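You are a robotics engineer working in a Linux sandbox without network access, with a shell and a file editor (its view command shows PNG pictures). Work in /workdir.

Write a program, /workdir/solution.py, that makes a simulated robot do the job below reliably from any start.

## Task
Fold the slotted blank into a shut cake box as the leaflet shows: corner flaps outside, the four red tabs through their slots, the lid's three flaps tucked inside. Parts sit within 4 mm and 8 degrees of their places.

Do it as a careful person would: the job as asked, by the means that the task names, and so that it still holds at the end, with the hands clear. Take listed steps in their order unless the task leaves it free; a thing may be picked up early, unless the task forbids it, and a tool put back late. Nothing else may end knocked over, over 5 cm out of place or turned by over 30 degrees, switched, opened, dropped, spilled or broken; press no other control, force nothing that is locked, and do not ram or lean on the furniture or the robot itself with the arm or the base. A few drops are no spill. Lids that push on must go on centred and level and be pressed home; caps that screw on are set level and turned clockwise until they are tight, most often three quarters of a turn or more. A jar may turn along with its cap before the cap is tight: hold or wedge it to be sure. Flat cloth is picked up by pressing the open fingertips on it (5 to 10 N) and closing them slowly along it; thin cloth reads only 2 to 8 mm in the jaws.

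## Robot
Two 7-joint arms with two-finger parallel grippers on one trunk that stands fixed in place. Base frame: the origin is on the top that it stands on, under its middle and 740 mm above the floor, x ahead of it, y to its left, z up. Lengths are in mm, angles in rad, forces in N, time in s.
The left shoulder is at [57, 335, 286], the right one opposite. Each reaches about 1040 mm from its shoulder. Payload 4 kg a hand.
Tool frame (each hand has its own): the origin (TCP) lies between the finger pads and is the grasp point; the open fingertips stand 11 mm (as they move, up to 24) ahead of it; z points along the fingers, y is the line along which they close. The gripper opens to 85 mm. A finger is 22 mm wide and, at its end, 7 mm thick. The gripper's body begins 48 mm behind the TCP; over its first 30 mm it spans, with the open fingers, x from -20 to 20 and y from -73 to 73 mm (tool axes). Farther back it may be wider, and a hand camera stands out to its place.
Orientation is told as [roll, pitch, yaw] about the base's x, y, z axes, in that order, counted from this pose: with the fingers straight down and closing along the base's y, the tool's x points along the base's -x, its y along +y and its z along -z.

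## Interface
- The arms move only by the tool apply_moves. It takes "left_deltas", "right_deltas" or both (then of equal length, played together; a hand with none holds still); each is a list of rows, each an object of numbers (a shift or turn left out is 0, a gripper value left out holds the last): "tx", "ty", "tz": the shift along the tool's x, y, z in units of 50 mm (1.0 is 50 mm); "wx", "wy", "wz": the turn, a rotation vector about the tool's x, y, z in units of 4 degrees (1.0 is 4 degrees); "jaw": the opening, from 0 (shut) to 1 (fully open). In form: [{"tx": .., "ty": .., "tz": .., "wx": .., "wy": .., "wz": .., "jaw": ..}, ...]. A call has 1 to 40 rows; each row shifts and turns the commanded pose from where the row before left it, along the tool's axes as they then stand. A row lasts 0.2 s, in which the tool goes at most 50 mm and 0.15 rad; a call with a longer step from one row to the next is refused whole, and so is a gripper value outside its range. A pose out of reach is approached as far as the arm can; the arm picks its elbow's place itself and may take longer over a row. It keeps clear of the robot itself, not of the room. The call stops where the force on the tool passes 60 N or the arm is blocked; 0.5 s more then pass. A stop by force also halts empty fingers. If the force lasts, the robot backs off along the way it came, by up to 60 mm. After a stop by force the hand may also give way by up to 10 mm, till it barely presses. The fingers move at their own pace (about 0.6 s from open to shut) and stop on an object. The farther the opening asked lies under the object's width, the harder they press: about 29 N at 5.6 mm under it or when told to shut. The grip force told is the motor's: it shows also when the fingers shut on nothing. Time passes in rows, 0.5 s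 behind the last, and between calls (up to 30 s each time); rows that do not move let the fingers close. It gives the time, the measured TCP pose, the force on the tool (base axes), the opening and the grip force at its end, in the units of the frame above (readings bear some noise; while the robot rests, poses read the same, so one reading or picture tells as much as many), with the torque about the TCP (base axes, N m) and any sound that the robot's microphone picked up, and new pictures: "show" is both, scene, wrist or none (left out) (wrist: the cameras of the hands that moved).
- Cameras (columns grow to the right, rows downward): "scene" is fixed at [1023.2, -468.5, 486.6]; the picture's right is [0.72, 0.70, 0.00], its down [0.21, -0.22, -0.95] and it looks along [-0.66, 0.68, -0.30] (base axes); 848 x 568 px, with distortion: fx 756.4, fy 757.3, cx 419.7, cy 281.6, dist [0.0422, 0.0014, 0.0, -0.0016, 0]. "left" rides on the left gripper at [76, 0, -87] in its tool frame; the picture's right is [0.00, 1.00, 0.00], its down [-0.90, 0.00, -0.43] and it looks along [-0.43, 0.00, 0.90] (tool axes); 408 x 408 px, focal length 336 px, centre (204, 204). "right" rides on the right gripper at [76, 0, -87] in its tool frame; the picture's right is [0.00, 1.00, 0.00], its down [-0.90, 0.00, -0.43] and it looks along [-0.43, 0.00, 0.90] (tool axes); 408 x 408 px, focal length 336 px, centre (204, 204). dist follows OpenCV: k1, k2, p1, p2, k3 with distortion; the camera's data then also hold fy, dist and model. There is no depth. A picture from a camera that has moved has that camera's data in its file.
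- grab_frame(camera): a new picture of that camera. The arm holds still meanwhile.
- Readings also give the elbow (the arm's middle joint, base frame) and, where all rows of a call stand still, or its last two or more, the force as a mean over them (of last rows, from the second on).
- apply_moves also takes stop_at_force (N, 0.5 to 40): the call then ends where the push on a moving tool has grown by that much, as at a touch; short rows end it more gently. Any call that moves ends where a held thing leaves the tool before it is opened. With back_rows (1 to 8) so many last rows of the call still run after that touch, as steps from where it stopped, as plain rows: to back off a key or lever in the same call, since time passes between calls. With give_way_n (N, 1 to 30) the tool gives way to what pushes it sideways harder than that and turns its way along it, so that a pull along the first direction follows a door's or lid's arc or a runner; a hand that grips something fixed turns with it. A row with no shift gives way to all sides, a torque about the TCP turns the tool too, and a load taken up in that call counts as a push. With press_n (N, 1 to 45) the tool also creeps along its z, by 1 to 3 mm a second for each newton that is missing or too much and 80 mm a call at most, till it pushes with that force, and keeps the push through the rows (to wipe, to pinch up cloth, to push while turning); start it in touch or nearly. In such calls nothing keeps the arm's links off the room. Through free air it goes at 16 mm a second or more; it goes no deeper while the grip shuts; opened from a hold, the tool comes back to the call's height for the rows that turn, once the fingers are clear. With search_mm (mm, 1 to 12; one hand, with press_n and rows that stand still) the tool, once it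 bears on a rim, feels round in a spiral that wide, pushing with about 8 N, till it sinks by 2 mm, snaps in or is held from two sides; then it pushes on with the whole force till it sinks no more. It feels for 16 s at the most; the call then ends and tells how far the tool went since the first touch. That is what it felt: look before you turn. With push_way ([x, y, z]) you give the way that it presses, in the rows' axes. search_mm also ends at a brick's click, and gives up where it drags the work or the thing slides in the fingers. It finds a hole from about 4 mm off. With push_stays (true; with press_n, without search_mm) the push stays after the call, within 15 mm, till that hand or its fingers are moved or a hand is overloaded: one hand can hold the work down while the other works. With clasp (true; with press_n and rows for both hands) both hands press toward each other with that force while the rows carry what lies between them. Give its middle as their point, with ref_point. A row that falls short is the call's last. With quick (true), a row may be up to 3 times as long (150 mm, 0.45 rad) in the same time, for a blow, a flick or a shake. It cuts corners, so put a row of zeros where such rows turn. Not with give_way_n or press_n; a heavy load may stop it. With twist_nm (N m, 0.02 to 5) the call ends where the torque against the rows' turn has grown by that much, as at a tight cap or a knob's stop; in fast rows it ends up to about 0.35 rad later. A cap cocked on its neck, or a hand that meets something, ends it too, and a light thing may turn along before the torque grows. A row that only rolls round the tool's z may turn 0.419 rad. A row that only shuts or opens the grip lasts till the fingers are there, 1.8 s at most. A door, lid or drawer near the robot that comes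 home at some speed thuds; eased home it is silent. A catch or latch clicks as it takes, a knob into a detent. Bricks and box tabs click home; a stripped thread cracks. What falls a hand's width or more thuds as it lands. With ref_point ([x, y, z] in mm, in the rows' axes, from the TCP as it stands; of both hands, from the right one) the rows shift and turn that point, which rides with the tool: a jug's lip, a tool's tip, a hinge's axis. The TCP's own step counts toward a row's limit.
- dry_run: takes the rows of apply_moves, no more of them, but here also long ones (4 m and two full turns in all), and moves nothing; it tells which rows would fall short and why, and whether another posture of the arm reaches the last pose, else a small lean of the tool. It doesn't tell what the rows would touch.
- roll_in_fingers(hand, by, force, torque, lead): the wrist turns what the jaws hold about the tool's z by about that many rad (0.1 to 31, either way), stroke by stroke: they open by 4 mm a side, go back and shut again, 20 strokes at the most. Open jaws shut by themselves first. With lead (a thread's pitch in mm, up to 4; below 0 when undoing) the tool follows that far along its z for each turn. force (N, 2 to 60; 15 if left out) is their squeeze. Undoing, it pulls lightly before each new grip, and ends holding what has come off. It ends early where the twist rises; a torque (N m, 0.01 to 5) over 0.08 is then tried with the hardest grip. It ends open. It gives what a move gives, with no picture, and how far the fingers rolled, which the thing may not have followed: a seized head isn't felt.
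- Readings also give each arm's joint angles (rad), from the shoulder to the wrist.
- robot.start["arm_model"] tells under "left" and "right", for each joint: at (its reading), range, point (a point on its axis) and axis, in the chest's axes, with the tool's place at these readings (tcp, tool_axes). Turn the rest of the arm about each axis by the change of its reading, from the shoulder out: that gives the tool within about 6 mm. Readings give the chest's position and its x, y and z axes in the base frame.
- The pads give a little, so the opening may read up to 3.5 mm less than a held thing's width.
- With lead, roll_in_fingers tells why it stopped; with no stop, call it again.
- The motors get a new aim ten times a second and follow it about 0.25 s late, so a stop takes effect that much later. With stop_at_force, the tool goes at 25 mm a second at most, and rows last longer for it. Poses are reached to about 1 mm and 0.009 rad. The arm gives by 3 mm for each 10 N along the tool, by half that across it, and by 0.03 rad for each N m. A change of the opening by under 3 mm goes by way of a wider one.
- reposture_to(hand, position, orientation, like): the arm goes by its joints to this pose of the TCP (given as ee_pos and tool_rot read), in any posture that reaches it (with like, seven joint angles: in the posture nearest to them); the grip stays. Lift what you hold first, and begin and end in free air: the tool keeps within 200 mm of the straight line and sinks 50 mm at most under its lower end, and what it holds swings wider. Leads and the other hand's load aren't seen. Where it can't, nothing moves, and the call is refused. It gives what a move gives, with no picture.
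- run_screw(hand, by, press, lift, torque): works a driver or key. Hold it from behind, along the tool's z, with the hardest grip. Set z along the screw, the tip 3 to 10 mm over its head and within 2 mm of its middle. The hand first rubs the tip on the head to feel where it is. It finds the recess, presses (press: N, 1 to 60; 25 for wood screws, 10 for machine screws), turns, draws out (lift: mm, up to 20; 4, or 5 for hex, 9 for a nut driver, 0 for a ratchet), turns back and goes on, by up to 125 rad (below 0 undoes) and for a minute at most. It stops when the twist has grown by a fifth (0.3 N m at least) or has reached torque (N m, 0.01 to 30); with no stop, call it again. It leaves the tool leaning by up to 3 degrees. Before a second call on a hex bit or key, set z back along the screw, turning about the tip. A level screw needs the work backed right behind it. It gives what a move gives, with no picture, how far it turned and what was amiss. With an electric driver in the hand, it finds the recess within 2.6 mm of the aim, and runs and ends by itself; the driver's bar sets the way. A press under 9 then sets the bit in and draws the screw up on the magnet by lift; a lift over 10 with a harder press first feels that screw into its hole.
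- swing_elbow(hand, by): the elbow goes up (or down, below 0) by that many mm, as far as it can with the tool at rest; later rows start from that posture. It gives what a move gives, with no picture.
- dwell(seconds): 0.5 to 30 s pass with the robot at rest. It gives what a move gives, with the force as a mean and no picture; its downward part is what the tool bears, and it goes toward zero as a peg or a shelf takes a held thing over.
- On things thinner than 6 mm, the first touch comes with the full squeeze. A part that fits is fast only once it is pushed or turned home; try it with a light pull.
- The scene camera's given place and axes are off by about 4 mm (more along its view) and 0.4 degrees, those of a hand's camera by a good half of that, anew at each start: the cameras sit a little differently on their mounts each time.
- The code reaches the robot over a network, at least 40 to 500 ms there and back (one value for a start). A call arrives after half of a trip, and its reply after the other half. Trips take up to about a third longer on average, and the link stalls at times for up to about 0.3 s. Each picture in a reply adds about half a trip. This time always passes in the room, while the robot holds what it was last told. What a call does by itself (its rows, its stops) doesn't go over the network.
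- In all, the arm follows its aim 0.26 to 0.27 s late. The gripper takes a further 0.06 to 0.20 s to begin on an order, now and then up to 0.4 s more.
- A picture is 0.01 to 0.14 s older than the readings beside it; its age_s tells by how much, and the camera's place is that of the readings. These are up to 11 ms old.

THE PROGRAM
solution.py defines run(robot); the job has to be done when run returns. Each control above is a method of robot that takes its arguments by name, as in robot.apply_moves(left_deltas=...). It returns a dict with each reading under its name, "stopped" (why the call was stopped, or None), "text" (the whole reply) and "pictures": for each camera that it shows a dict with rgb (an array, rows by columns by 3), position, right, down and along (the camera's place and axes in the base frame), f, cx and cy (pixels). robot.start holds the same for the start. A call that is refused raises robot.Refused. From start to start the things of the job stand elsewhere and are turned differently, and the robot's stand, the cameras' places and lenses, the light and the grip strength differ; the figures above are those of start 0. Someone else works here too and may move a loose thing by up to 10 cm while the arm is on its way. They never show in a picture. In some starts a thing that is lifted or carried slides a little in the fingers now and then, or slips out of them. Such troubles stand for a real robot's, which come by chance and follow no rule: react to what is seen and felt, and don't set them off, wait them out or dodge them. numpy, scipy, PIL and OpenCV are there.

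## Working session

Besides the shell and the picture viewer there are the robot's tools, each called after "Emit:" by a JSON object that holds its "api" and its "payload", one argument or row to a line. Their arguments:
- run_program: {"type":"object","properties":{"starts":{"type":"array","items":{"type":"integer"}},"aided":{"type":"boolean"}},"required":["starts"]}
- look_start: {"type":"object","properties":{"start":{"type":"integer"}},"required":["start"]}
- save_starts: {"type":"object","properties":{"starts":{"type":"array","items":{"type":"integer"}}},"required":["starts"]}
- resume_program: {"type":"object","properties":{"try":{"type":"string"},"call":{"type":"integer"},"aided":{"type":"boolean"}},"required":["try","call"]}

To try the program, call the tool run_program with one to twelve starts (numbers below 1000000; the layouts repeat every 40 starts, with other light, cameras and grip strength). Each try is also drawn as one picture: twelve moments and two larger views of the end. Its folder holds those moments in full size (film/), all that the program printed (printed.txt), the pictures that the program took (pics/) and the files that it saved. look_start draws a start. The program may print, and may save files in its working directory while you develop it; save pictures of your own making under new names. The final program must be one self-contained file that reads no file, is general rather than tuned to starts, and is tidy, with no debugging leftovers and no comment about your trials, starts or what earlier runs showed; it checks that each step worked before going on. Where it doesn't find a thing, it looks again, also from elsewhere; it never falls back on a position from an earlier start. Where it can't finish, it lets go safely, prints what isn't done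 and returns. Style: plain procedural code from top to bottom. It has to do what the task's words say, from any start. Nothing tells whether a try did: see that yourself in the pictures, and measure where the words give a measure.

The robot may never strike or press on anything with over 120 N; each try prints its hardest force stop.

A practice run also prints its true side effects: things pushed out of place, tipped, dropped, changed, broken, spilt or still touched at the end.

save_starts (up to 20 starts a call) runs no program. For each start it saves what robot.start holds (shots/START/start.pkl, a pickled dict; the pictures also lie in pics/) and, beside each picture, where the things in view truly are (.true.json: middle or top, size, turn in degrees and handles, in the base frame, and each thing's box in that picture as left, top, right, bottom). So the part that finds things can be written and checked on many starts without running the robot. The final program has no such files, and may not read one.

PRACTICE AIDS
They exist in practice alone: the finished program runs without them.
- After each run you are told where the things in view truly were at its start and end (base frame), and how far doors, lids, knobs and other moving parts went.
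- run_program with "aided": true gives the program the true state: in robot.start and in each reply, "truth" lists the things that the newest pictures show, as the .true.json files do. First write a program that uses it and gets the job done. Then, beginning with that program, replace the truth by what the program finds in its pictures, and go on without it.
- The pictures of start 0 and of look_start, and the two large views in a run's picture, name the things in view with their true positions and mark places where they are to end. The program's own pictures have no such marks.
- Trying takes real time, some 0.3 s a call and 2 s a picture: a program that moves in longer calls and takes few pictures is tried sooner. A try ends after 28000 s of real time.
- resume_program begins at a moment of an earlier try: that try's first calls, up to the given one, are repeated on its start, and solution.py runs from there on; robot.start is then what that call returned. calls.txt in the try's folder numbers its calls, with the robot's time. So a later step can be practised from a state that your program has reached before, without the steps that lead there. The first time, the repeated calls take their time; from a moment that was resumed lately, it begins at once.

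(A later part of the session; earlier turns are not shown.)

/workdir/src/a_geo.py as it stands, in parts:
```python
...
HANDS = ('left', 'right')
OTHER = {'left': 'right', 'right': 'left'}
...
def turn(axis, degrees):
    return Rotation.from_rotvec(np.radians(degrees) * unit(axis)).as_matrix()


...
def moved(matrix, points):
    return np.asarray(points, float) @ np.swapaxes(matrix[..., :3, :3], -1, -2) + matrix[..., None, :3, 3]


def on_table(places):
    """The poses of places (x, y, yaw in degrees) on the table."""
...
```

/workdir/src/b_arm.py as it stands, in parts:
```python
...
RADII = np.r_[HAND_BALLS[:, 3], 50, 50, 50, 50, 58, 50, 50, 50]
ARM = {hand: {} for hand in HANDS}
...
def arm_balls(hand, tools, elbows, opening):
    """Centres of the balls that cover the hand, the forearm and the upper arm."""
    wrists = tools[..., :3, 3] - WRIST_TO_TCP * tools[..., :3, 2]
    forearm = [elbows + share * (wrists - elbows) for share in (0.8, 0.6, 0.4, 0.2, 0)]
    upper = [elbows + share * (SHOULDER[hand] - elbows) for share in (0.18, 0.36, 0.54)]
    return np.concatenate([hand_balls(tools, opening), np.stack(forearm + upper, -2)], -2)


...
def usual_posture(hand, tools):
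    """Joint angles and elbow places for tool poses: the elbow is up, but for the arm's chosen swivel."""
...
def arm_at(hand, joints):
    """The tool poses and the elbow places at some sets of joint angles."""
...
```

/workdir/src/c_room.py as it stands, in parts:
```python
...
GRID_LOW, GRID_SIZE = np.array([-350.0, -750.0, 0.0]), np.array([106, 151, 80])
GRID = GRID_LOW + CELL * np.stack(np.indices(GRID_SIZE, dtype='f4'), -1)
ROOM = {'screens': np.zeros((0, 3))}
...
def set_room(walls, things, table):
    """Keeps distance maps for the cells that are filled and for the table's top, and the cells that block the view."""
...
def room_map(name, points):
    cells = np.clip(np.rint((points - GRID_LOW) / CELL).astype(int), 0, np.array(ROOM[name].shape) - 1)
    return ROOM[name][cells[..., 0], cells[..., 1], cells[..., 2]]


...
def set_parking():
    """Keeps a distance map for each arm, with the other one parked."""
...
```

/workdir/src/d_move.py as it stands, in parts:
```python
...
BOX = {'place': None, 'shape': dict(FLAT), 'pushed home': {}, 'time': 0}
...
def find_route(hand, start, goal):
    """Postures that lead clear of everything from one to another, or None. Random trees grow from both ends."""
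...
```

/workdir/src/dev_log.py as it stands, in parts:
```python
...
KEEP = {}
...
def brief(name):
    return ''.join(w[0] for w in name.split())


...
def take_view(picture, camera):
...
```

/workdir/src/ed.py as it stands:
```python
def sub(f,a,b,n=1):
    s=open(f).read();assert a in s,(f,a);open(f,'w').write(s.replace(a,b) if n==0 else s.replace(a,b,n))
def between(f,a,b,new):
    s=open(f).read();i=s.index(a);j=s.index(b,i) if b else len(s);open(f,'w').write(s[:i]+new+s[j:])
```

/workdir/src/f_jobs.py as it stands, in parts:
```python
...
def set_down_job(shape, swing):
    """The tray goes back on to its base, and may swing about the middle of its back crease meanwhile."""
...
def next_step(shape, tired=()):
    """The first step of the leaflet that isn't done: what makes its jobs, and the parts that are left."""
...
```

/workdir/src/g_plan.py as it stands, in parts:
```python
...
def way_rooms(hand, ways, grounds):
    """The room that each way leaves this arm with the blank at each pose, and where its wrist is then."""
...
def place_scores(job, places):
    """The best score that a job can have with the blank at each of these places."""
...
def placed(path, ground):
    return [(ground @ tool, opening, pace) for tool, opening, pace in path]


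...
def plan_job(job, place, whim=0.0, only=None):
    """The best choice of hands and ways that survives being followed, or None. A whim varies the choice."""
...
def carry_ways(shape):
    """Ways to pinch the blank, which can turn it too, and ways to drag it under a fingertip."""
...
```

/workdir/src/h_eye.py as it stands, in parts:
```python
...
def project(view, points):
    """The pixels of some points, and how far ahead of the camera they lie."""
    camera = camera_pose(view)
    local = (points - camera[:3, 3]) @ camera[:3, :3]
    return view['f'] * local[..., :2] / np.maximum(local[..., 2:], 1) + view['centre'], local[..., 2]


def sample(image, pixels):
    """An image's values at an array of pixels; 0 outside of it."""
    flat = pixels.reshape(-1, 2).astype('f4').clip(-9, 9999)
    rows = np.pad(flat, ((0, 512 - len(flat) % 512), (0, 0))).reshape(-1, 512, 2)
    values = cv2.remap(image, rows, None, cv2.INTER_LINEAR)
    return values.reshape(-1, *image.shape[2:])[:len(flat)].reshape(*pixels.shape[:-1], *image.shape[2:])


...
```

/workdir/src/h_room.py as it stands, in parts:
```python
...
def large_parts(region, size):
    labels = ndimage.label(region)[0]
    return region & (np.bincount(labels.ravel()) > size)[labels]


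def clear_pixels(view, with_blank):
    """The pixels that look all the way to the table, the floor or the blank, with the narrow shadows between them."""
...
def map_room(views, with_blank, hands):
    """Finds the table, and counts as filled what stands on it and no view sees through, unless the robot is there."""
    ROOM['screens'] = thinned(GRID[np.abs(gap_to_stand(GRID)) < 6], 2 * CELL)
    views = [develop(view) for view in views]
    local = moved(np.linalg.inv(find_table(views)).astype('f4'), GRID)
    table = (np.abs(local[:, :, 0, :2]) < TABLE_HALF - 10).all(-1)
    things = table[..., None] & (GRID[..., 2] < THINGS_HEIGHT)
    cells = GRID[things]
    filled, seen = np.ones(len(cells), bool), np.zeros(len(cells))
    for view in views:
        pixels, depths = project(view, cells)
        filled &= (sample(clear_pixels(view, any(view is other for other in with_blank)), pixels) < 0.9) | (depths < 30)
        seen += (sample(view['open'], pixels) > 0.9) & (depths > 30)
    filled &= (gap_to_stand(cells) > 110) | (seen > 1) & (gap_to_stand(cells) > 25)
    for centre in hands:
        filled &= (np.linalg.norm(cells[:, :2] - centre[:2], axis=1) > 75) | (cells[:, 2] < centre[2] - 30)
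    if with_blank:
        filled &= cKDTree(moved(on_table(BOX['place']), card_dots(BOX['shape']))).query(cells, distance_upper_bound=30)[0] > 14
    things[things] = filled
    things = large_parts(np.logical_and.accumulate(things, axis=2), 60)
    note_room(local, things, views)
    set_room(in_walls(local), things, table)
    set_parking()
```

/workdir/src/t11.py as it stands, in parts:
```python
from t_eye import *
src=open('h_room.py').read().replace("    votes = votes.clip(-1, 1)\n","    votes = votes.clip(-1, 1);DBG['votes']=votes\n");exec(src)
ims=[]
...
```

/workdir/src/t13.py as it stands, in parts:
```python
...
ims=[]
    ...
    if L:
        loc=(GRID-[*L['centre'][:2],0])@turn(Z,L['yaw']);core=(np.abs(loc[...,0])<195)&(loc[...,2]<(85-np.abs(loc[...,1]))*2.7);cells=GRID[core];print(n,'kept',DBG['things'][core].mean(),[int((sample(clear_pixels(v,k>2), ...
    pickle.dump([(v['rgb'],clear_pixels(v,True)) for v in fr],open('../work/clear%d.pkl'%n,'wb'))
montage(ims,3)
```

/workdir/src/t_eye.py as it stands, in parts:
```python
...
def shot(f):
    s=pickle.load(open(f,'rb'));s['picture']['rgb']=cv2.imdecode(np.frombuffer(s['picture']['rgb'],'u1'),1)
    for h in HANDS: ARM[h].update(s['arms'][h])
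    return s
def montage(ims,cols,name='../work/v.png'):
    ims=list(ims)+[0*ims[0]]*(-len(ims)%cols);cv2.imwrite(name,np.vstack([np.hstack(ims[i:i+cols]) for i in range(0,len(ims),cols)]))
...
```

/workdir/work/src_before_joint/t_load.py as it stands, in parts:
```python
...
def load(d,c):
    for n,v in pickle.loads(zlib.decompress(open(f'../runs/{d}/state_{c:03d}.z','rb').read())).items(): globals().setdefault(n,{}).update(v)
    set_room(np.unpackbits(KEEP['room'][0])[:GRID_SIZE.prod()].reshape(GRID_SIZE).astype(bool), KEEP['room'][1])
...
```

View /workdir/runs/037_start28/film.png

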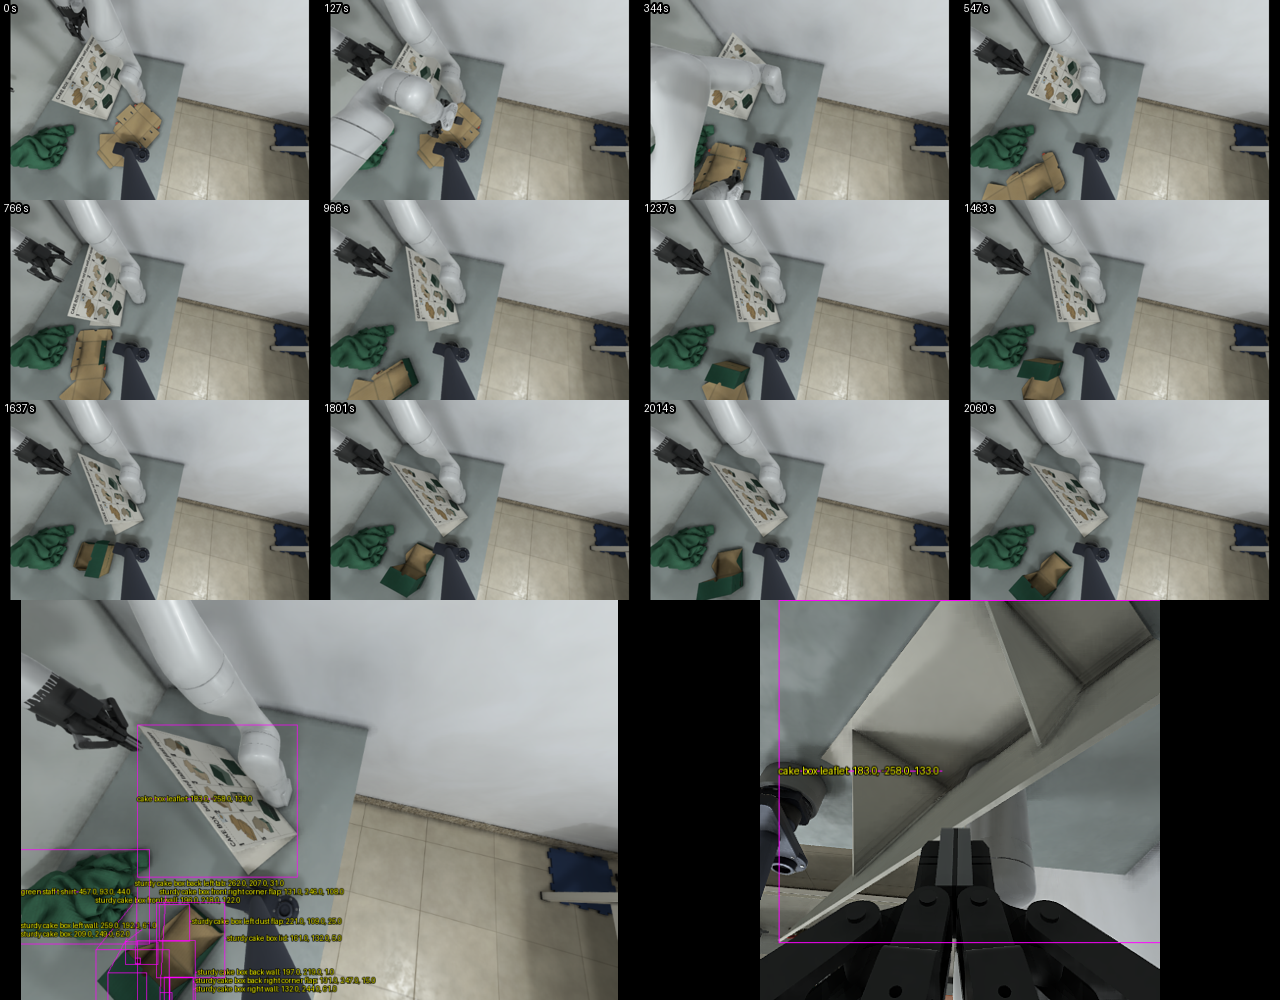

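```bash
cd /workdir/runs/037_start28; ls pics | head -5; ls pics | wc -l; du -sh /workdir/runs; df -h /workdir | tail -1; cd ../../src; cat > t15.py <<'E'
from t_eye import *
d=sys.argv[1];ims=[]
for c in sys.argv[2:]:
    for f in sorted(glob.glob(f'../runs/{d}/shot_{int(c):03d}_*.pkl')):
        s=shot(f);im=s['picture']['rgb'][...,::-1];im=cv2.resize(im,(int(im.shape[1]*408/im.shape[0]),408));im=im.copy();cv2.putText(im,f.split('shot_')[1][:-4],(4,20),0,.6,(0,255,255),2);ims.append(im)
cv2.imwrite('../work/v.png',np.hstack(ims))
E
ls ../runs/037_start28/shot_{1[5-9],20,21}*scene*; python t13.py 037_start28
```

```text
000_left.json
000_left.png
000_right.json
000_right.png
000_scene.json
370
1022M	/workdir/runs
/dev/vda        252G  2.7G   79G   4% /
../runs/037_start28/shot_151_scene.pkl
../runs/037_start28/shot_159_scene.pkl
../runs/037_start28/shot_177_scene.pkl
../runs/037_start28/shot_196_scene.pkl
../runs/037_start28/shot_209_scene.pkl
../runs/037_start28/shot_212_scene.pkl
28 kept 0.9589627391742196 [0, 0, 0, 0, 0, 7, 0, 0, 274, 0, 0, 0]
```

View /workdir/work/v.png

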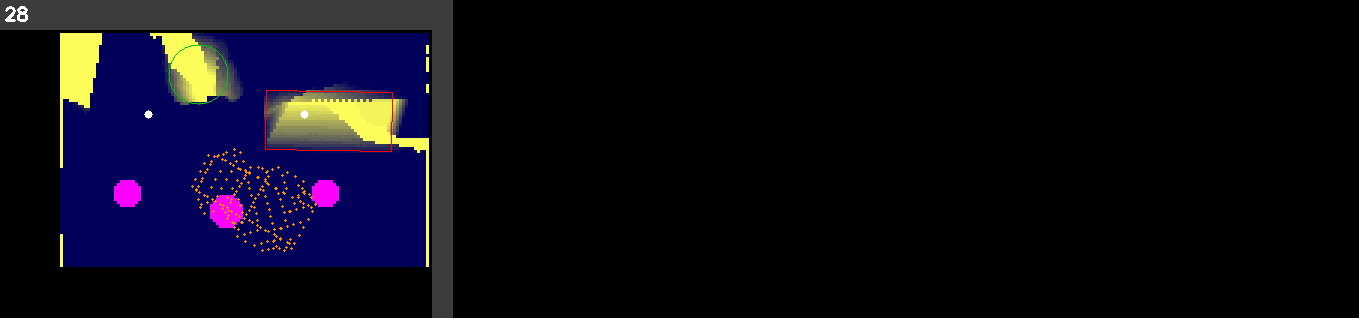

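```bash
cd /workdir/src; python - <<'E'
from t_eye import *
L=pickle.load(open('../work/clear28.pkl','rb'))
ims=[]
for k in (2,5,6):
    rgb,c=L[k];im=np.ascontiguousarray(rgb[...,::-1].clip(0,255).astype('u1'));cs,_=cv2.findContours((c>.5).astype('u1'),cv2.RETR_LIST,1);cv2.drawContours(im,cs,-1,(0,0,255),1);ims.append(cv2.resize(im,(408,330)))
for c in (20,196,209):
    f=sorted(glob.glob('../runs/037_start28/shot_%03d_scene.pkl'%c)+glob.glob('../runs/037_start28/shot_%03d_scene.pkl'%(c+1)))[0];ims.append(shot(f)['picture']['rgb'][80:410,0:408,::-1])
montage(ims,3)
E
```

```text
(no output)
```

View /workdir/work/v.png

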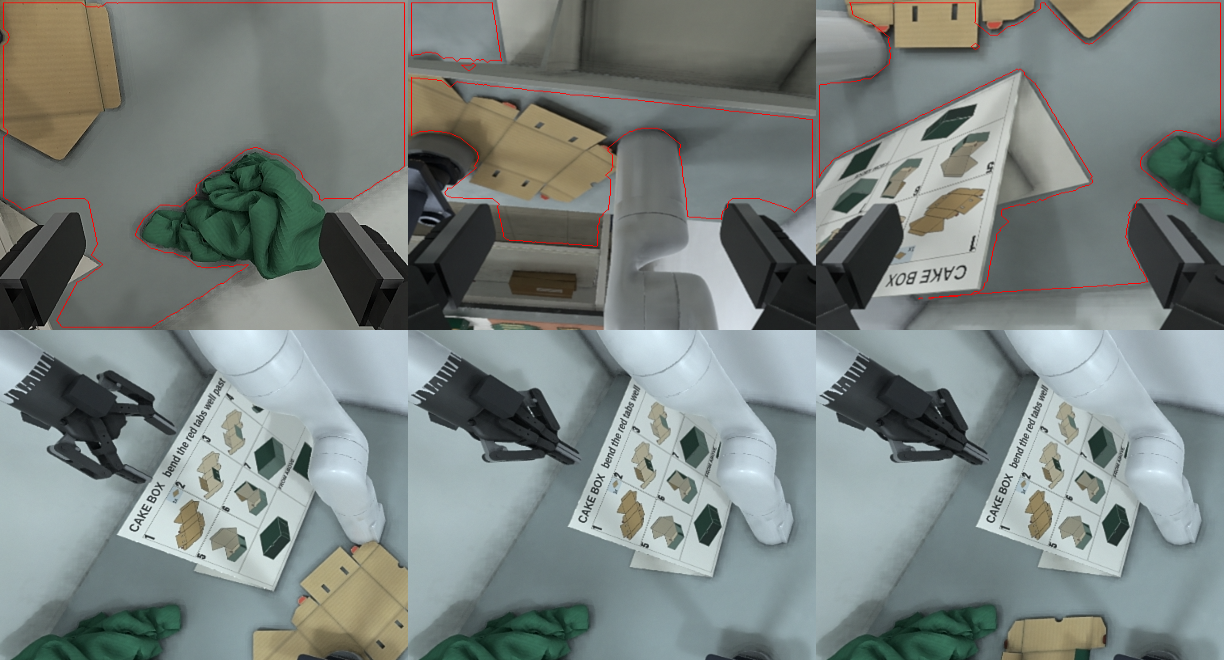

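```bash
cd /workdir/src; python - <<'E'
from ed import *
sub('h_room.py',"    things = large_parts(np.logical_and.accumulate(things, axis=2), 60)\n","""    for level in range(1, GRID_SIZE[2]):
        things[..., level] &= ndimage.binary_dilation(things[..., level - 1])
    things = large_parts(things, 60)
""")
between('t13.py',"        loc=(GRID","    pickle.dump","""        for sg in (1,):
            xs,zs=np.meshgrid(np.arange(-208,209,16),np.arange(5,268,10));pts=moved(on_table([*L['centre'][:2],L['yaw']]),np.c_[xs.ravel(),sg*(-98+zs.ravel()*125/268),zs.ravel()]);g=room_map('things',pts)
            print(n,sg,'board outside map: max %.0f share %.3f'%(g.max(),(g>8).mean()),np.c_[xs.ravel(),zs.ravel()][np.argmax(g)],[int((sample(clear_pixels(v,k>2),project(v,pts)[0])>.9)[project(v,pts)[1]>30].sum()) for k,v in enumerate(V[:3]+fr)])
""")
E
python t13.py 037_start{0,1,9,28,33} 035_start28 036_start9 036_start33 033_start7
```

```text
1 1 board outside map: max 5 share 0.000 [208   5] [0, 0, 0, 0, 0, 0, 0, 0, 0, 0, 0, 0]
9 1 board outside map: max 5 share 0.000 [16  5] [0, 0, 0, 0, 0, 2, 0, 0, 0, 0, 0, 5]
28 1 board outside map: max 23 share 0.107 [-64 235] [0, 0, 10, 0, 0, 0, 0, 0, 168, 0, 0, 0]
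33 1 board outside map: max 9 share 0.010 [-208  165] [0, 0, 2, 0, 0, 0, 0, 0, 0, 0, 0, 16]
28 1 board outside map: max 23 share 0.100 [-112  255] [0, 0, 11, 0, 0, 0, 0, 0, 154, 0, 0, 0]
9 1 board outside map: max 5 share 0.000 [16  5] [0, 0, 0, 0, 0, 1, 0, 0, 0, 0, 0, 5]
33 1 board outside map: max 9 share 0.010 [-208  165] [0, 0, 1, 0, 0, 0, 0, 0, 0, 0, 0, 16]Traceback (most recent call last):
  File "/workdir/src/t13.py", line 12, in <module>
    best = sorted(fr, key=lambda view: -(view['camera'] == 'scene') - view['looks'][..., TAN].mean())[:4];find_blank(best,[(tannest_spot(fr),BOX['shape'])])
                                                                                                                            ~~~~~~~~~~~~^^^^
  File "h_look.py", line 38, in tannest_spot
    tan = sum(sample(view['looks'], project(view, spots)[0])[..., TAN] for view in views).clip(0, 1) * (ROOM['table'][..., 0] > 0)
          ^^^^^^^^^^^^^^^^^^^^^^^^^^^^^^^^^^^^^^^^^^^^^^^^^^^^^^^^^^^^^^^^^^^^^^^^^^^^^^^^^^^^
AttributeError: 'int' object has no attribute 'clip'
```

View /workdir/work/v.png

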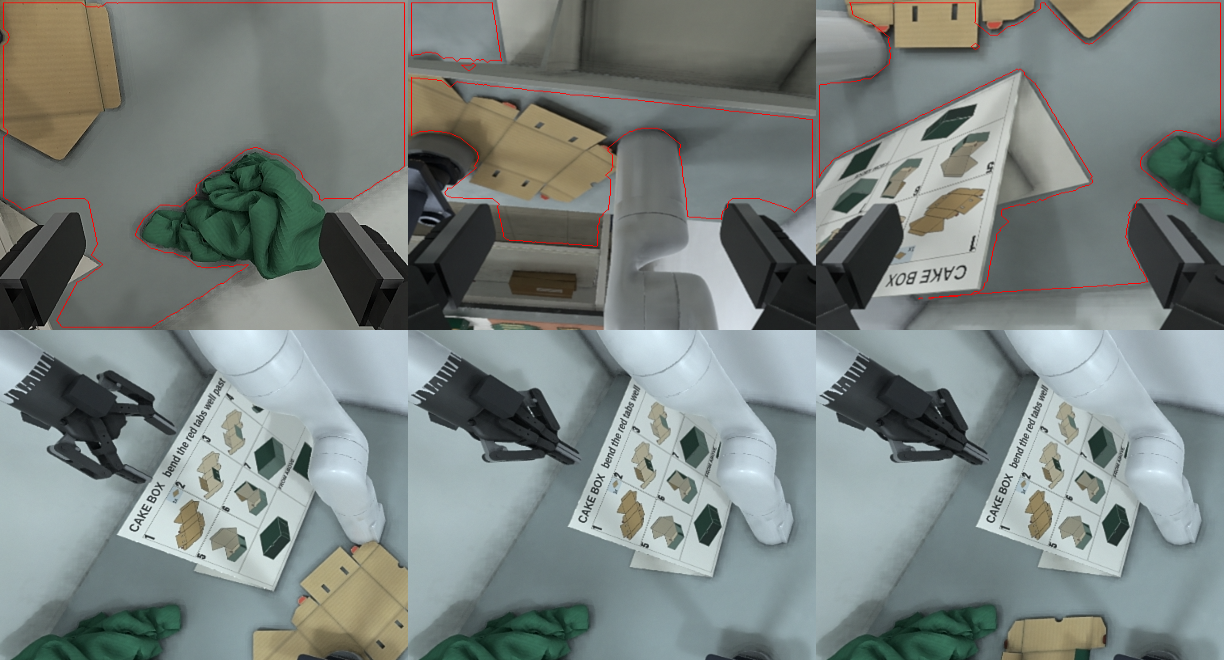

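```bash
cd /workdir/src; python - <<'E'
from t_eye import *
fs=sorted(glob.glob('../runs/037_start28/shot_*.pkl'),key=lambda f:(f.split('shot_')[1][:3],'scene' not in f))[:12]
V=[take_view(shot(f)['picture'],shot(f)['camera']) for f in fs]
a,b=V[11],V[9];print(fs[11],fs[9],b['rgb'].shape,a['rgb'].shape)
from scipy.optimize import least_squares
L=things(28)['cake box leaflet'];print(L['centre'],L['yaw'],L.get('size'))
for pa,pb in (((118,285),(164,288)),((272,340),(206,70)),((195,319),(276,180))):
    r=least_squares(lambda p:np.r_[project(a,p[None])[0][0]-pa,project(b,p[None])[0][0]-pb],[300,-130,100.],diff_step=1e-2)
    print(r.x.round(),r.fun.round(1),((r.x-[*L['centre'][:2],0])@turn(Z,L['yaw'])).round())
E
```

```text
../runs/037_start28/shot_021_scene.pkl ../runs/037_start28/shot_017_right.pkl (408, 408, 3) (568, 848, 3)
[302.0, -343.0, 133.0] -91.0 [420.0, 193.0, 265.0]
[ 160. -121.  409.] [59.3  8.5 -0.7 -0.2] [-219. -146.  409.]
[ 122. -166.  239.] [  5.  -32.5  -2.    9.4] [-174. -183.  239.]
[ 146. -123.  383.] [  6.6 -17.2  -0.5   1.3] [-217. -160.  383.]
```

```bash
cd /workdir/src; python - <<'E'
from t_eye import *
fs=sorted(glob.glob('../runs/037_start28/shot_*.pkl'),key=lambda f:(f.split('shot_')[1][:3],'scene' not in f))[:12]
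V=[take_view(shot(f)['picture'],shot(f)['camera']) for f in fs]
a,b=V[11],V[8]
from scipy.optimize import least_squares
L=things(28)['cake box leaflet']
for pa,pb in (((118,285),(164,288)),((272,340),(206,70)),((195,319),(276,180))):
    r=least_squares(lambda p:np.r_[project(a,p[None])[0][0]-pa,project(b,p[None])[0][0]-np.multiply(pb,[1,408/330])],[300,-130,100.],diff_step=1e-2)
    r2=least_squares(lambda p:np.r_[project(a,p[None])[0][0]-pa,project(b,p[None])[0][0]-pb],[300,-130,100.],diff_step=1e-2)
    for r in (r,r2): print(r.x.round(),r.fun.round(1),((r.x-[*L['centre'][:2],0])@turn(Z,L['yaw'])).round())
E
```

```text
[ 359. -133.  264.] [7.3 4.4 0.3 3.7] [-211.   53.  264.]
[ 322. -113.  258.] [24.7 21.9 -1.  13.2] [-230.   16.  258.]
[ 208. -131.   12.] [ 1.   3.4 -1.   1.5] [-211.  -98.   12.]
[ 195. -119.   25.] [ 2.2  8.6 -2.5  3.5] [-222. -111.   25.]
[ 402. -135.   -1.] [ 2.6  4.6 -1.1  2.8] [-210.   96.   -1.]
[ 342. -102.   44.] [ 8.9 20.1 -5.1 10.2] [-242.   36.   44.]
```

```bash
cd /workdir/src; sed -i 's|zs.ravel()\*125/268|zs.ravel()*150/265|; s|np.arange(5,268,10)|np.arange(14,268,10)|' t13.py; python t13.py 037_start{0,1,9,28,33} 035_start28
```

```text
1 1 board outside map: max -5 share 0.000 [-208   14] [0, 0, 0, 0, 0, 0, 0, 0, 0, 0, 0, 0]
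9 1 board outside map: max -5 share 0.000 [-208   14] [0, 0, 0, 0, 0, 0, 0, 0, 0, 0, 0, 0]
28 1 board outside map: max 5 share 0.000 [-208   84] [0, 0, 0, 0, 0, 0, 0, 0, 7, 0, 0, 0]
33 1 board outside map: max -5 share 0.000 [-208   14] [0, 0, 0, 0, 0, 0, 0, 0, 0, 0, 0, 0]
28 1 board outside map: max 5 share 0.000 [-208   84] [0, 0, 0, 0, 0, 0, 0, 0, 0, 0, 0, 0]
```

View /workdir/work/v.png

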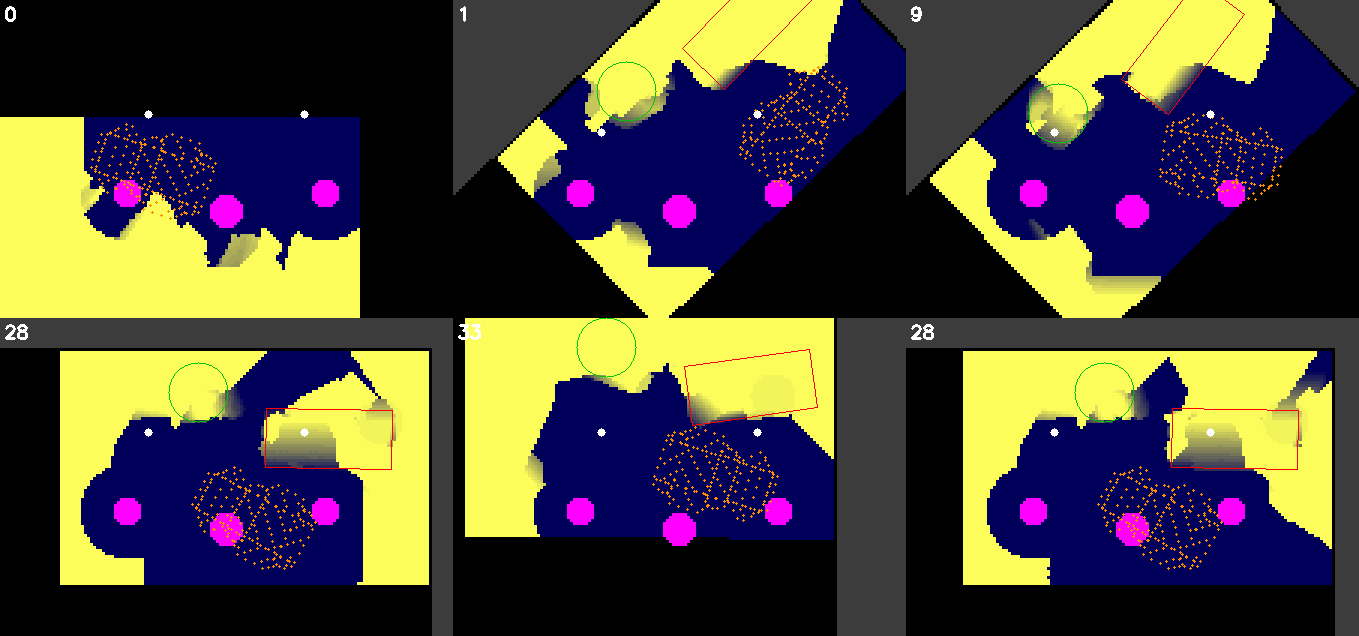

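```bash
cd /workdir/src; python - <<'E'
from ed import *
between('h_room.py',"    things[things] = filled\n","    things = large_parts(things, 60)","""    watched = things.copy()
    things[watched], watched[watched] = filled, seen > 1
    for level in range(1, GRID_SIZE[2]):
        under = things[..., level - 1]
        things[..., level] &= under | watched[..., level] & ndimage.binary_dilation(under)
""")
sub('h_room.py','''unless the robot is there."""''','''unless the robot is there.
    What several views have in sight may also overhang."""''')
sub('h_room.py',"""    watched = things.copy()
    things[watched], watched[watched] = filled, seen > 1
""","""    watched = np.zeros_like(things)
    watched[things] = seen > 1
    things[things] = filled
""")
E
python t13.py 037_start{0,1,9,28,33} 035_start28
```

```text
1 1 board outside map: max -5 share 0.000 [-208   14] [0, 0, 0, 0, 0, 0, 0, 0, 0, 0, 0, 0]
9 1 board outside map: max -5 share 0.000 [-208   14] [0, 0, 0, 0, 0, 0, 0, 0, 0, 0, 0, 0]
28 1 board outside map: max 5 share 0.000 [-208   84] [0, 0, 0, 0, 0, 0, 0, 0, 8, 0, 0, 0]
33 1 board outside map: max -5 share 0.000 [-208   14] [0, 0, 0, 0, 0, 0, 0, 0, 0, 0, 0, 0]
28 1 board outside map: max 5 share 0.000 [-208   84] [0, 0, 0, 0, 0, 0, 0, 0, 0, 0, 0, 0]
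```

View /workdir/work/v.png

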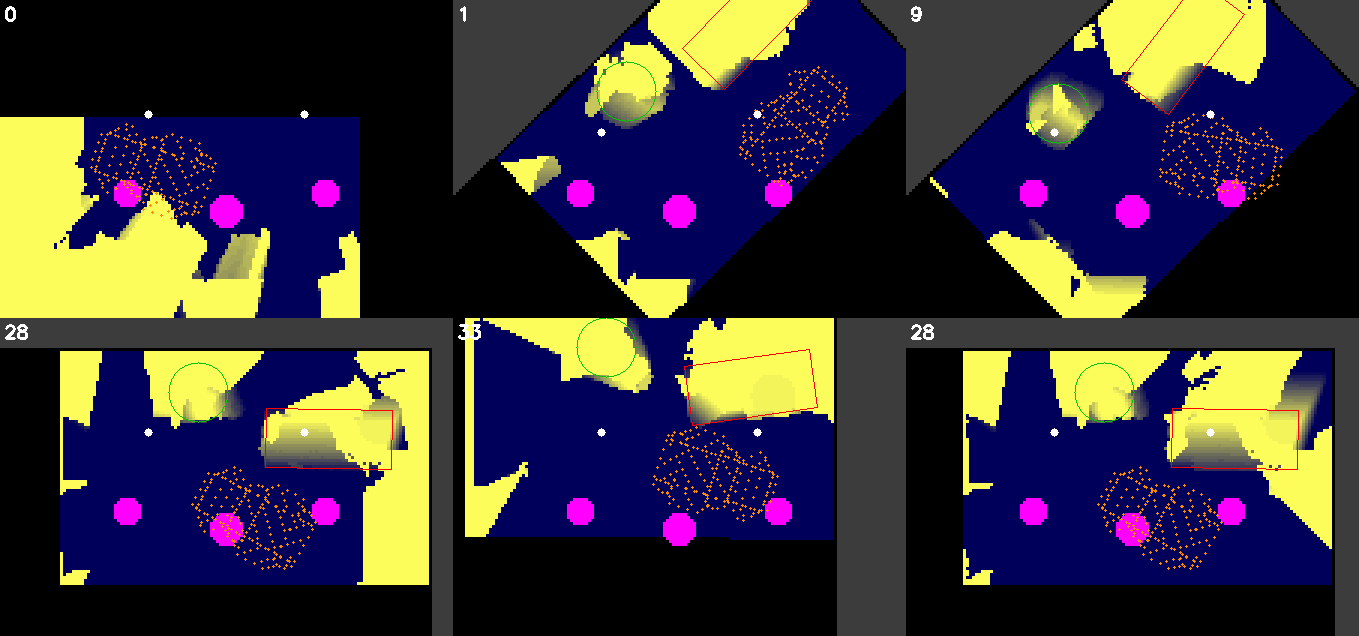

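```bash
cd /workdir/runs; awk '$1>=21 && $1<=36' 037_start33/log.txt | cut -c1-200; sed -n 26,32p 037_start33/calls.txt; echo; awk '$1>=668' 037_start28/log.txt | grep -v STATE | cut -c1-200
```

```text
 22  108       candidate [198. -57. 163.] 0 644
 22  108       candidate [ 166. -192.  353.] 0 -223
 22  108       candidate [ 149. -184.  330.] 0 -289
 22  108     see <genexpr> scene ok 202/207 clash 0.01 shift [ 0.5 -0.1 -1.1] err [1.1 1.8 0.2] 
 22  108     see <genexpr> right ok 157/197 clash 0.00 shift [-2.6 -2.  -0.3] err [-1.4 -0.2 -0.1] 
 22  108     see <genexpr> right ok 170/185 clash 0.00 shift [1.2 0.3 0. ] err [-0.2  0.1 -0.1] 
 22  108     see <genexpr> right ok 142/162 clash 0.00 shift [ 0.   0.1 -0. ] err [-0.2  0.2 -0.1] 
 22  108 room 12 views, origin in table frame [ 104. -360.    0.] yaw 90
 22  108 posture left 0 False [325. 260. 320.] [-0.4  0.  -0.9] 2.3
 22  108 posture right 0 False [ 325. -260.  320.] [-0.4  0.  -0.9] 2.3
 22  108 STATE [198. -57. 163.] t0 fw12 bw0 l0 tf16 lw13 ldf14 flcf10 flt16 blcf10 blt16 rw14 rdf14 frcf10 frt16 brcf10 brt16 real 164
 22  108  TRUE [198. -57. 163.  -0.] fw12 bw-0 l-0 tf16 lw14 ldf14 flcf10 flt16 blcf10 blt16 rw14 rdf14 frcf10 frt16 brcf10 brt16
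 22  108 carry left drag [198. -57. 163.] -> [298. 218. 163.]
 25  145     see aim left ok 103/118 clash 0.00 shift [ 0.3 -0.5  0.1] err [ 0.  -0.4  0.1] 
 28  150   way left base [ 0. 35. -2.] [ 0.  0. -1.] F [ 2. -4. 22.]
 30  161 TROUBLE the left hand was stopped: stopped in row 9 (left hand): the force on the tool passed its limit at 60 N (the readings are from after the stop); the commanded pose is now the measured 
 33  168       scan scene front wall 12 -> 63 gain 2331 of 2597
 33  168       scan scene left wall 13 -> 114 gain 204 of 292
 33  168     see take_stock scene MISFIT 33/314 clash 0.10 shift [0. 0. 0.] err [ 51.3 123.7   0.2] 
 35  173       candidate [246.  95. 162.] 0 600
 35  173       candidate [237.  93. 184.] 0 -113
 35  173       candidate [262.  71. 135.] 0 -143
 35  173     see <genexpr> scene ok 340/351 clash 0.01 shift [ 0.8 -1.6  0.4] err [ 0.1  0.1 -0.1] 
 35  173     see <genexpr> left ok 167/170 clash 0.00 shift [-0.2 -0.   0.1] err [-0.1  0.1  0. ] 
 35  173     see <genexpr> right ok 94/98 clash 0.00 shift [-0.5 -0.2 -0.1] err [-0.6 -0.1 -0.1] 
 35  173 STATE [246.  94. 162.] t0 fw11 bw0 l0 tf15 lw13 ldf14 flcf10 flt16 blcf9 blt16 rw15 rdf15 frcf10 frt16 brcf11 brt16 real 242
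 35  173  TRUE [247.  95. 162.   0.] fw12 bw0 l-0 tf16 lw14 ldf14 flcf10 flt16 blcf10 blt16 rw15 rdf14 frcf10 frt16 brcf10 brt16
26 147.7 s apply_moves
27 148.9 s apply_moves
28 150.1 s apply_moves
29 158.9 s apply_moves
30 161.4 s apply_moves
31 164.2 s apply_moves
32 168.4 s reposture_to

668 2014     see take_stock scene ok 246/338 clash 0.01 shift [-0.6  0.5 -0.3] err [ 1.5 -0.5 -0. ] rdf6 brt-8 tf9 l-4 ldf-4 fw3 flcf7
668 2014  TRUE [ 132.  281. -157.   91.] fw90 bw90 l4 tf89 lw92 ldf96 flcf90 flt89 blcf90 blt86 rw90 rdf95 frcf89 frt90 brcf90 brt87
668 2014 carry left pinch [ 133.  281. -157.] -> [ 233.  306. -202.]
672 2024     see aim left ok 220/294 clash 0.02 shift [-1.5  1.5  0.2] err [-0.   1.1  0.1] rdf5 brcf-3 tf9 l-4 flt-9 flcf4
673 2027   way left left dust flap 62 -10 1 F [ 0. -1.  1.]
675 2032     see inspect left ok 215/288 clash 0.01 shift [-1.2  1.6  0.1] err [0.2 1.2 0.1] rdf5 brt7 brcf-4 frt-6 tf10 l-4 blt6 flt-14 flcf3
678 2038     see take_stock scene ok 239/345 clash 0.01 shift [ 0.3 -0.9 -0. ] err [0.5 0.2 0.1] brt8 brcf-5 frt-6 tf11 l-4 fw3 flt-14 flcf3
678 2038  TRUE [ 232.  306. -202.   91.] fw90 bw90 l4 tf89 lw92 ldf96 flcf90 flt89 blcf90 blt86 rw90 rdf95 frcf89 frt90 brcf90 brt87
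678 2038 set_down_job -35 right 1.57
680 2044       leg left off 0.11 [-0.1  -0.11 -0.01 -0.01 -0.01  0.01 -0.04] stopped (left hand): the arm was blocked (hand on something outside); the commanded pose is now the measured one
680 2044 TROUBLE the left arm was stopped: stopped (left hand): the arm was blocked (hand on something outside); the commanded pose is now the measured one
683 2049     see take_stock scene ok 243/352 clash 0.01 shift [ 1.2 -0.8 -1. ] err [ 1.7 -0.6 -0.9] brt8 brcf-8 frt-6 tf12 l-4 flt-13
683 2049  TRUE [ 232.  306. -202.   91.] fw90 bw90 l4 tf89 lw92 ldf96 flcf90 flt89 blcf90 blt86 rw90 rdf95 frcf89 frt90 brcf90 brt87
683 2049 set_down_job -35 right 1.34
685 2056       leg left off 0.12 [-0.12 -0.1  -0.01 -0.01 -0.04  0.02 -0.04] stopped (left hand): the arm was blocked (hand on something outside); the commanded pose is now the measured one
685 2056 TROUBLE the left arm was stopped: stopped (left hand): the arm was blocked (hand on something outside); the commanded pose is now the measured one
687 2060 end t90 fw93 bw90 l0 tf101 lw91 ldf94 flcf92 flt75 blcf91 blt92 rw87 rdf97 frcf89 frt84 brcf82 brt95
```

```bash
cd /workdir/src; ls ../runs/037_start28/shot_68* ../runs/037_start28/film | tr '\n' ' '; sed -n 676,690p ../runs/037_start28/calls.txt | tr '\n' ';'; cat > t16.py <<'E'
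from t_eye import *
def load(d,c):
    for name,value in pickle.loads(zlib.decompress(open(f'../runs/{d}/state_{c:03d}.z','rb').read())).items():
        globals().setdefault(name,{}).update(value)
    ROOM['bare']=KEEP['bare'];set_room(*[np.unpackbits(b)[:GRID_SIZE.prod()].reshape(GRID_SIZE).astype(bool) for b in KEEP['room'][:2]],KEEP['room'][2]);set_parking()
E
python - <<'E'
from t16 import *
load('037_start28',678)
job=set_down_job(dict(BOX['shape']),-35);p=plan_job(job,BOX['place']);h=OTHER[p['worker']];print(h,p['hold']['name'])
t=placed(p['hold']['path'],on_table(BOX['place']))[0][0];g=usual_posture(h,t)[0];print(t.round(2),g,ARM[h]['joints'])
r=find_route(h,ARM[h]['joints'],g);print(np.array(r))
j=g+np.array([-0.1,-0.11,-0.01,-0.01,-0.01,0.01,-0.04]);T,E_=arm_at(h,np.array([j,g]));b=arm_balls(h,T,E_,26);print(b[0].round());print((room_map('fixed',b)-RADII).round())
E
```

```text
../runs/037_start28/shot_683_scene.pkl  ../runs/037_start28/film: 00_0s.png 01_127s.png 02_344s.png 03_547s.png 04_766s.png 05_966s.png 06_1237s.png 07_1463s.png 08_1637s.png 09_1801s.png 10_2014s.png 11_2060s.png 676 2035.5 s reposture_to;677 2037.5 s reposture_to;678 2037.6 s grab_frame;679 2041.9 s reposture_to;680 2044.0 s reposture_to;681 2046.3 s reposture_to;682 2049.0 s reposture_to;683 2049.1 s grab_frame;684 2053.0 s reposture_to;685 2055.5 s reposture_to;686 2057.9 s reposture_to;687 2060.4 s reposture_to;posture left 0 False [325. 260. 320.] [-0.4  0.  -0.9] 0.8
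posture right 0 False [ 325. -260.  320.] [-0.4  0.  -0.9] 0.8
left ('left wall', -15, 25, 1)
[[ -0.16  -0.93   0.34 215.9 ]
 [ -0.39   0.37   0.84  80.84]
 [ -0.91   0.    -0.42 129.4 ]
 [  0.     0.     0.     1.  ]] [1.47 0.96 0.   1.62 0.44 1.64 0.25] [ 0.18  0.23  0.01  1.64 -0.07  1.69 -0.04]
[[ 0.18  0.23  0.01  1.64 -0.07  1.69 -0.04]
 [ 1.19  0.47  0.    1.62  0.24  1.65  0.07]
 [ 1.47  0.96  0.    1.62  0.44  1.64  0.25]]
[[ 228.   93.  152.]
 [ 255.   86.  154.]
 [ 218.   79.  162.]
 [ 255.   69.  165.]
 [ 203.   61.  173.]
 [ 257.   47.  177.]
 [ 182.   39.  188.]
 [ 262.   18.  195.]
 [ 216.   10.  203.]
 [ 215.   14.  236.]
 [ 208.  -42.  142.]
 [ 202.  -52.  181.]
 [ 203.  -31.  229.]
 [ 166.  -87.  205.]
 [ 212.  -99.  208.]
 [ 191.  -72.  255.]
 [ 177. -117.  283.]
 [ 160. -171.  316.]
 [ 152. -136.  367.]
 [ 144.  -97.  416.]
 [ 137.  -58.  465.]
 [ 130.  -19.  514.]
 [ 123.   20.  563.]
 [ 111.   76.  513.]
 [ 100.  132.  463.]
 [  89.  187.  413.]]
[[123. 103. 128.  98. 105.  84.  82.  90. 108. 108.  80. 104.  84.  70.  77.  84. 111.  85. 112. 146. 173. 167. 162. 157. 106.  45.]
 [126. 120. 111. 118.  85. 115.  62. 121.  78.  88.  67.  66.  54.  30.  70.  44.  63.  54.  89. 126. 128. 131. 124. 124. 123.  63.]]
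```

```bash
cd /workdir/src; ./lg 037_start9 200 | grep -v "way\|heard" | cut -c1-120 | head -24; ls ../runs/037_start9/state_3*; cat > t17.py <<'E'
from t16 import *
load(sys.argv[1],int(sys.argv[2]));print(BOX['place'],{brief(n):round(a) for n,a in BOX['shape'].items()})
make,parts=next_step(BOX['shape']);shape=dict(BOX['shape'])
ways=carry_ways(shape);g=on_table(BOX['place'])[None]
for h in HANDS: print(h,[(w['name'][0][:7],*w['name'][1:],round(float(r),2)) for w,r in zip(ways,way_rooms(h,ways,g)[0][0]) if r>0 and w['turns']], 'drags',sum(r>0 for w,r in zip(ways,way_rooms(h,ways,g)[0][0]) if not w['turns']))
for part in parts:
    job=make(dict(shape),part);print(part,len(job['work']),len(job['hold']))
    P=np.array(list(itertools.product(range(60,431,37),range(-280,281,40),range(-180,180,20))),float);t=time.time();s=place_scores(job,P);print('ok',(s>0).sum(),(s>.6).sum(),len(P),'%.0fs'%(time.time()-t))
    print({int(y):int(((s>0.6)&(P[:,2]==y)).sum()) for y in range(-180,180,20)})
E
python t17.py 037_start9 331
```

```text
208 828 TRUE [ 214. -235. 202. -0.] fw10 bw-0 l-0 tf16 lw90 ldf14 flcf5 flt91 blcf50 blt90 rw92 rdf14 frcf5 frt91 brcf49
208 828 front_corner_job front left cf left 1.17
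231 908 TRUE [ 214. -236. 203. 0.] fw89 bw0 l-0 tf16 lw90 ldf14 flcf91 flt91 blcf50 blt90 rw92 rdf14 frcf5 frt91 brcf49 
231 908 carry right pinch [ 213. -236. 203.] -> [213. -86. 158.]
239 946 TRUE [214. -86. 158. 0.] fw89 bw-0 l0 tf16 lw90 ldf14 flcf90 flt91 blcf50 blt90 rw92 rdf14 frcf5 frt91 brcf49 br
239 946 front_corner_job front right cf left 1.21
261 1017 TRUE [215. -85. 157. 0.] fw90 bw0 l0 tf16 lw90 ldf14 flcf90 flt91 blcf50 blt90 rw92 rdf14 frcf91 frt91 brcf48 b
261 1017 back_corner_job back left cf right 1.14
291 1108 TRUE [219. -79. 157. 91.] fw90 bw90 l0 tf16 lw90 ldf14 flcf90 flt91 blcf91 blt90 rw92 rdf14 frcf90 frt91 brcf48
291 1108 back_corner_job back right cf right 0.99
316 1193 TRUE [219. -79. 157. 91.] fw90 bw90 l0 tf16 lw90 ldf14 flcf89 flt91 blcf90 blt90 rw92 rdf14 frcf90 frt91 brcf91
316 1193 lid_flap_job tuck flap right 0.90
332 1255 TRUE [220. -79. 156. 91.] fw90 bw90 l0 tf85 lw90 ldf14 flcf89 flt91 blcf90 blt90 rw92 rdf14 frcf90 frt91 brcf90
332 1255 TROUBLE no place for the next fold can be reached
333 1255 TRUE [220. -79. 156. 91.] fw90 bw90 l0 tf85 lw90 ldf14 flcf89 flt91 blcf90 blt90 rw92 rdf14 frcf90 frt91 brcf90
333 1255 TROUBLE no place for the next fold can be reached
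334 1255 TRUE [220. -79. 156. 91.] fw90 bw90 l0 tf85 lw90 ldf14 flcf89 flt91 blcf90 blt90 rw92 rdf14 frcf90 frt91 brcf90
334 1255 TROUBLE no place for the next fold can be reached
335 1255 TRUE [220. -79. 156. 91.] fw90 bw90 l0 tf85 lw90 ldf14 flcf89 flt91 blcf90 blt90 rw92 rdf14 frcf90 frt91 brcf90
335 1255 TROUBLE no place for the next fold can be reached
336 1255 TRUE [220. -79. 156. 91.] fw90 bw90 l0 tf85 lw90 ldf14 flcf89 flt91 blcf90 blt90 rw92 rdf14 frcf90 frt91 brcf90
336 1255 TROUBLE no place for the next fold can be reached
337 1255 TRUE [220. -79. 156. 91.] fw90 bw90 l0 tf85 lw90 ldf14 flcf89 flt91 blcf90 blt90 rw92 rdf14 frcf90 frt91 brcf90
337 1255 TROUBLE no place for the next fold can be reached
../runs/037_start9/state_316.z
../runs/037_start9/state_332.z
../runs/037_start9/state_333.z
../runs/037_start9/state_334.z
../runs/037_start9/state_335.z
../runs/037_start9/state_336.z
../runs/037_start9/state_337.z
../runs/037_start9/state_338.zTraceback (most recent call last):
  File "/workdir/src/t17.py", line 2, in <module>
    load(sys.argv[1],int(sys.argv[2]));print(BOX['place'],{brief(n):round(a) for n,a in BOX['shape'].items()})
    ~~~~^^^^^^^^^^^^^^^^^^^^^^^^^^^^^^
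  File "/workdir/src/t16.py", line 3, in load
    for name,value in pickle.loads(zlib.decompress(open(f'../runs/{d}/state_{c:03d}.z','rb').read())).items():
                                                   ~~~~^^^^^^^^^^^^^^^^^^^^^^^^^^^^^^^^^^^^^
FileNotFoundError: [Errno 2] No such file or directory: '../runs/037_start9/state_331.z'
```

```bash
cd /workdir/src; python t17.py 037_start9 332; grep -c . ../runs/037_start9/log.txt; grep "carry" ../runs/037_start9/log.txt | cut -c1-90
```

```text
posture left -25 True [265. 260. 320.] [-0.1  0.4 -0.9] 0.8
posture right 0 False [ 325. -260.  320.] [-0.4  0.  -0.9] 2.3
[219.72 -79.82 156.17] {'t': 90, 'fw': 91, 'bw': 90, 'l': 0, 'tf': 83, 'lw': 87, 'ldf': 15, 'flcf': 92, 'flt': 87, 'blcf': 91, 'blt': 90, 'rw': 95, 'rdf': 15, 'frcf': 88, 'frt': 91, 'brcf': 90, 'brt': 89}
left [] drags 0
right [] drags 0
left dust flap 16 284
ok 260 209 2970 1s
{-180: 34, -160: 34, -140: 18, -120: 9, -100: 3, -80: 6, -60: 6, -40: 5, -20: 0, 0: 0, 20: 3, 40: 9, 60: 13, 80: 6, 100: 5, 120: 10, 140: 22, 160: 26}
right dust flap 16 280
ok 216 167 2970 1s
{-180: 11, -160: 17, -140: 24, -120: 20, -100: 12, -80: 7, -60: 5, -40: 3, -20: 5, 0: 7, 20: 9, 40: 6, 60: 10, 80: 12, 100: 6, 120: 8, 140: 2, 160: 3}
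214
 63  312 carry left pinch [ 185. -229.  172.] -> [ 260. -304.  247.]
144  611 carry right pinch [ 263. -309.  248.] -> [ 213. -234.  203.]
231  908 carry right pinch [ 213. -236.  203.] -> [213. -86. 158.]
```

```bash
cd /workdir/src; python - <<'E'
from t_eye import *
prev=None
for f in sorted(glob.glob('../runs/037_start28/shot_*_scene.pkl'))[1:14]:
    im=cv2.GaussianBlur(shot(f)['picture']['rgb'][220:340,130:290].astype('f4'),(0,0),1.5)
    if prev is not None: print(f[-13:-10],'%.1f'%np.abs(im-prev).mean(),end=' | ')
    prev=im
E
./lg 037_start28 21 100 | grep -v TRUE | cut -c1-100
```

```text
067 1.3 | 077 0.6 | 096 0.3 | 113 0.3 | 135 42.8 | 151 0.4 | 159 0.4 | 177 11.6 | 196 0.3 | 209 0.5 | 212 21.9 | 229 0.3 |  21 91 room 12 views, origin in table frame [ -56. -208. 0.] yaw 90
 43 209 side_wall_job right wall left 0.93
 51 227 way right base [-28. -34. 2.] [ 0.4 0.4 -0.8] F [-2. -2. 23.]
 57 252 way left 38 0 0 -1 F [-2. -0. 1.]
 67 280 carry left pinch [ 8. -147. 331.] -> [233. 153. 361.]
 72 305 way left right wall 15 -18 1 F [-1. -1. 1.]
 77 324 side_wall_job left wall right 1.24
 83 337 way left back wall [35. 95. 0.] [-0.2 -0.2 -1. ] F [ 1. -0. 23.]
 88 358 way right 0 0 0 1 F [-0. 0. -0.]
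 96 379 tab_job back right tab left 1.41
```

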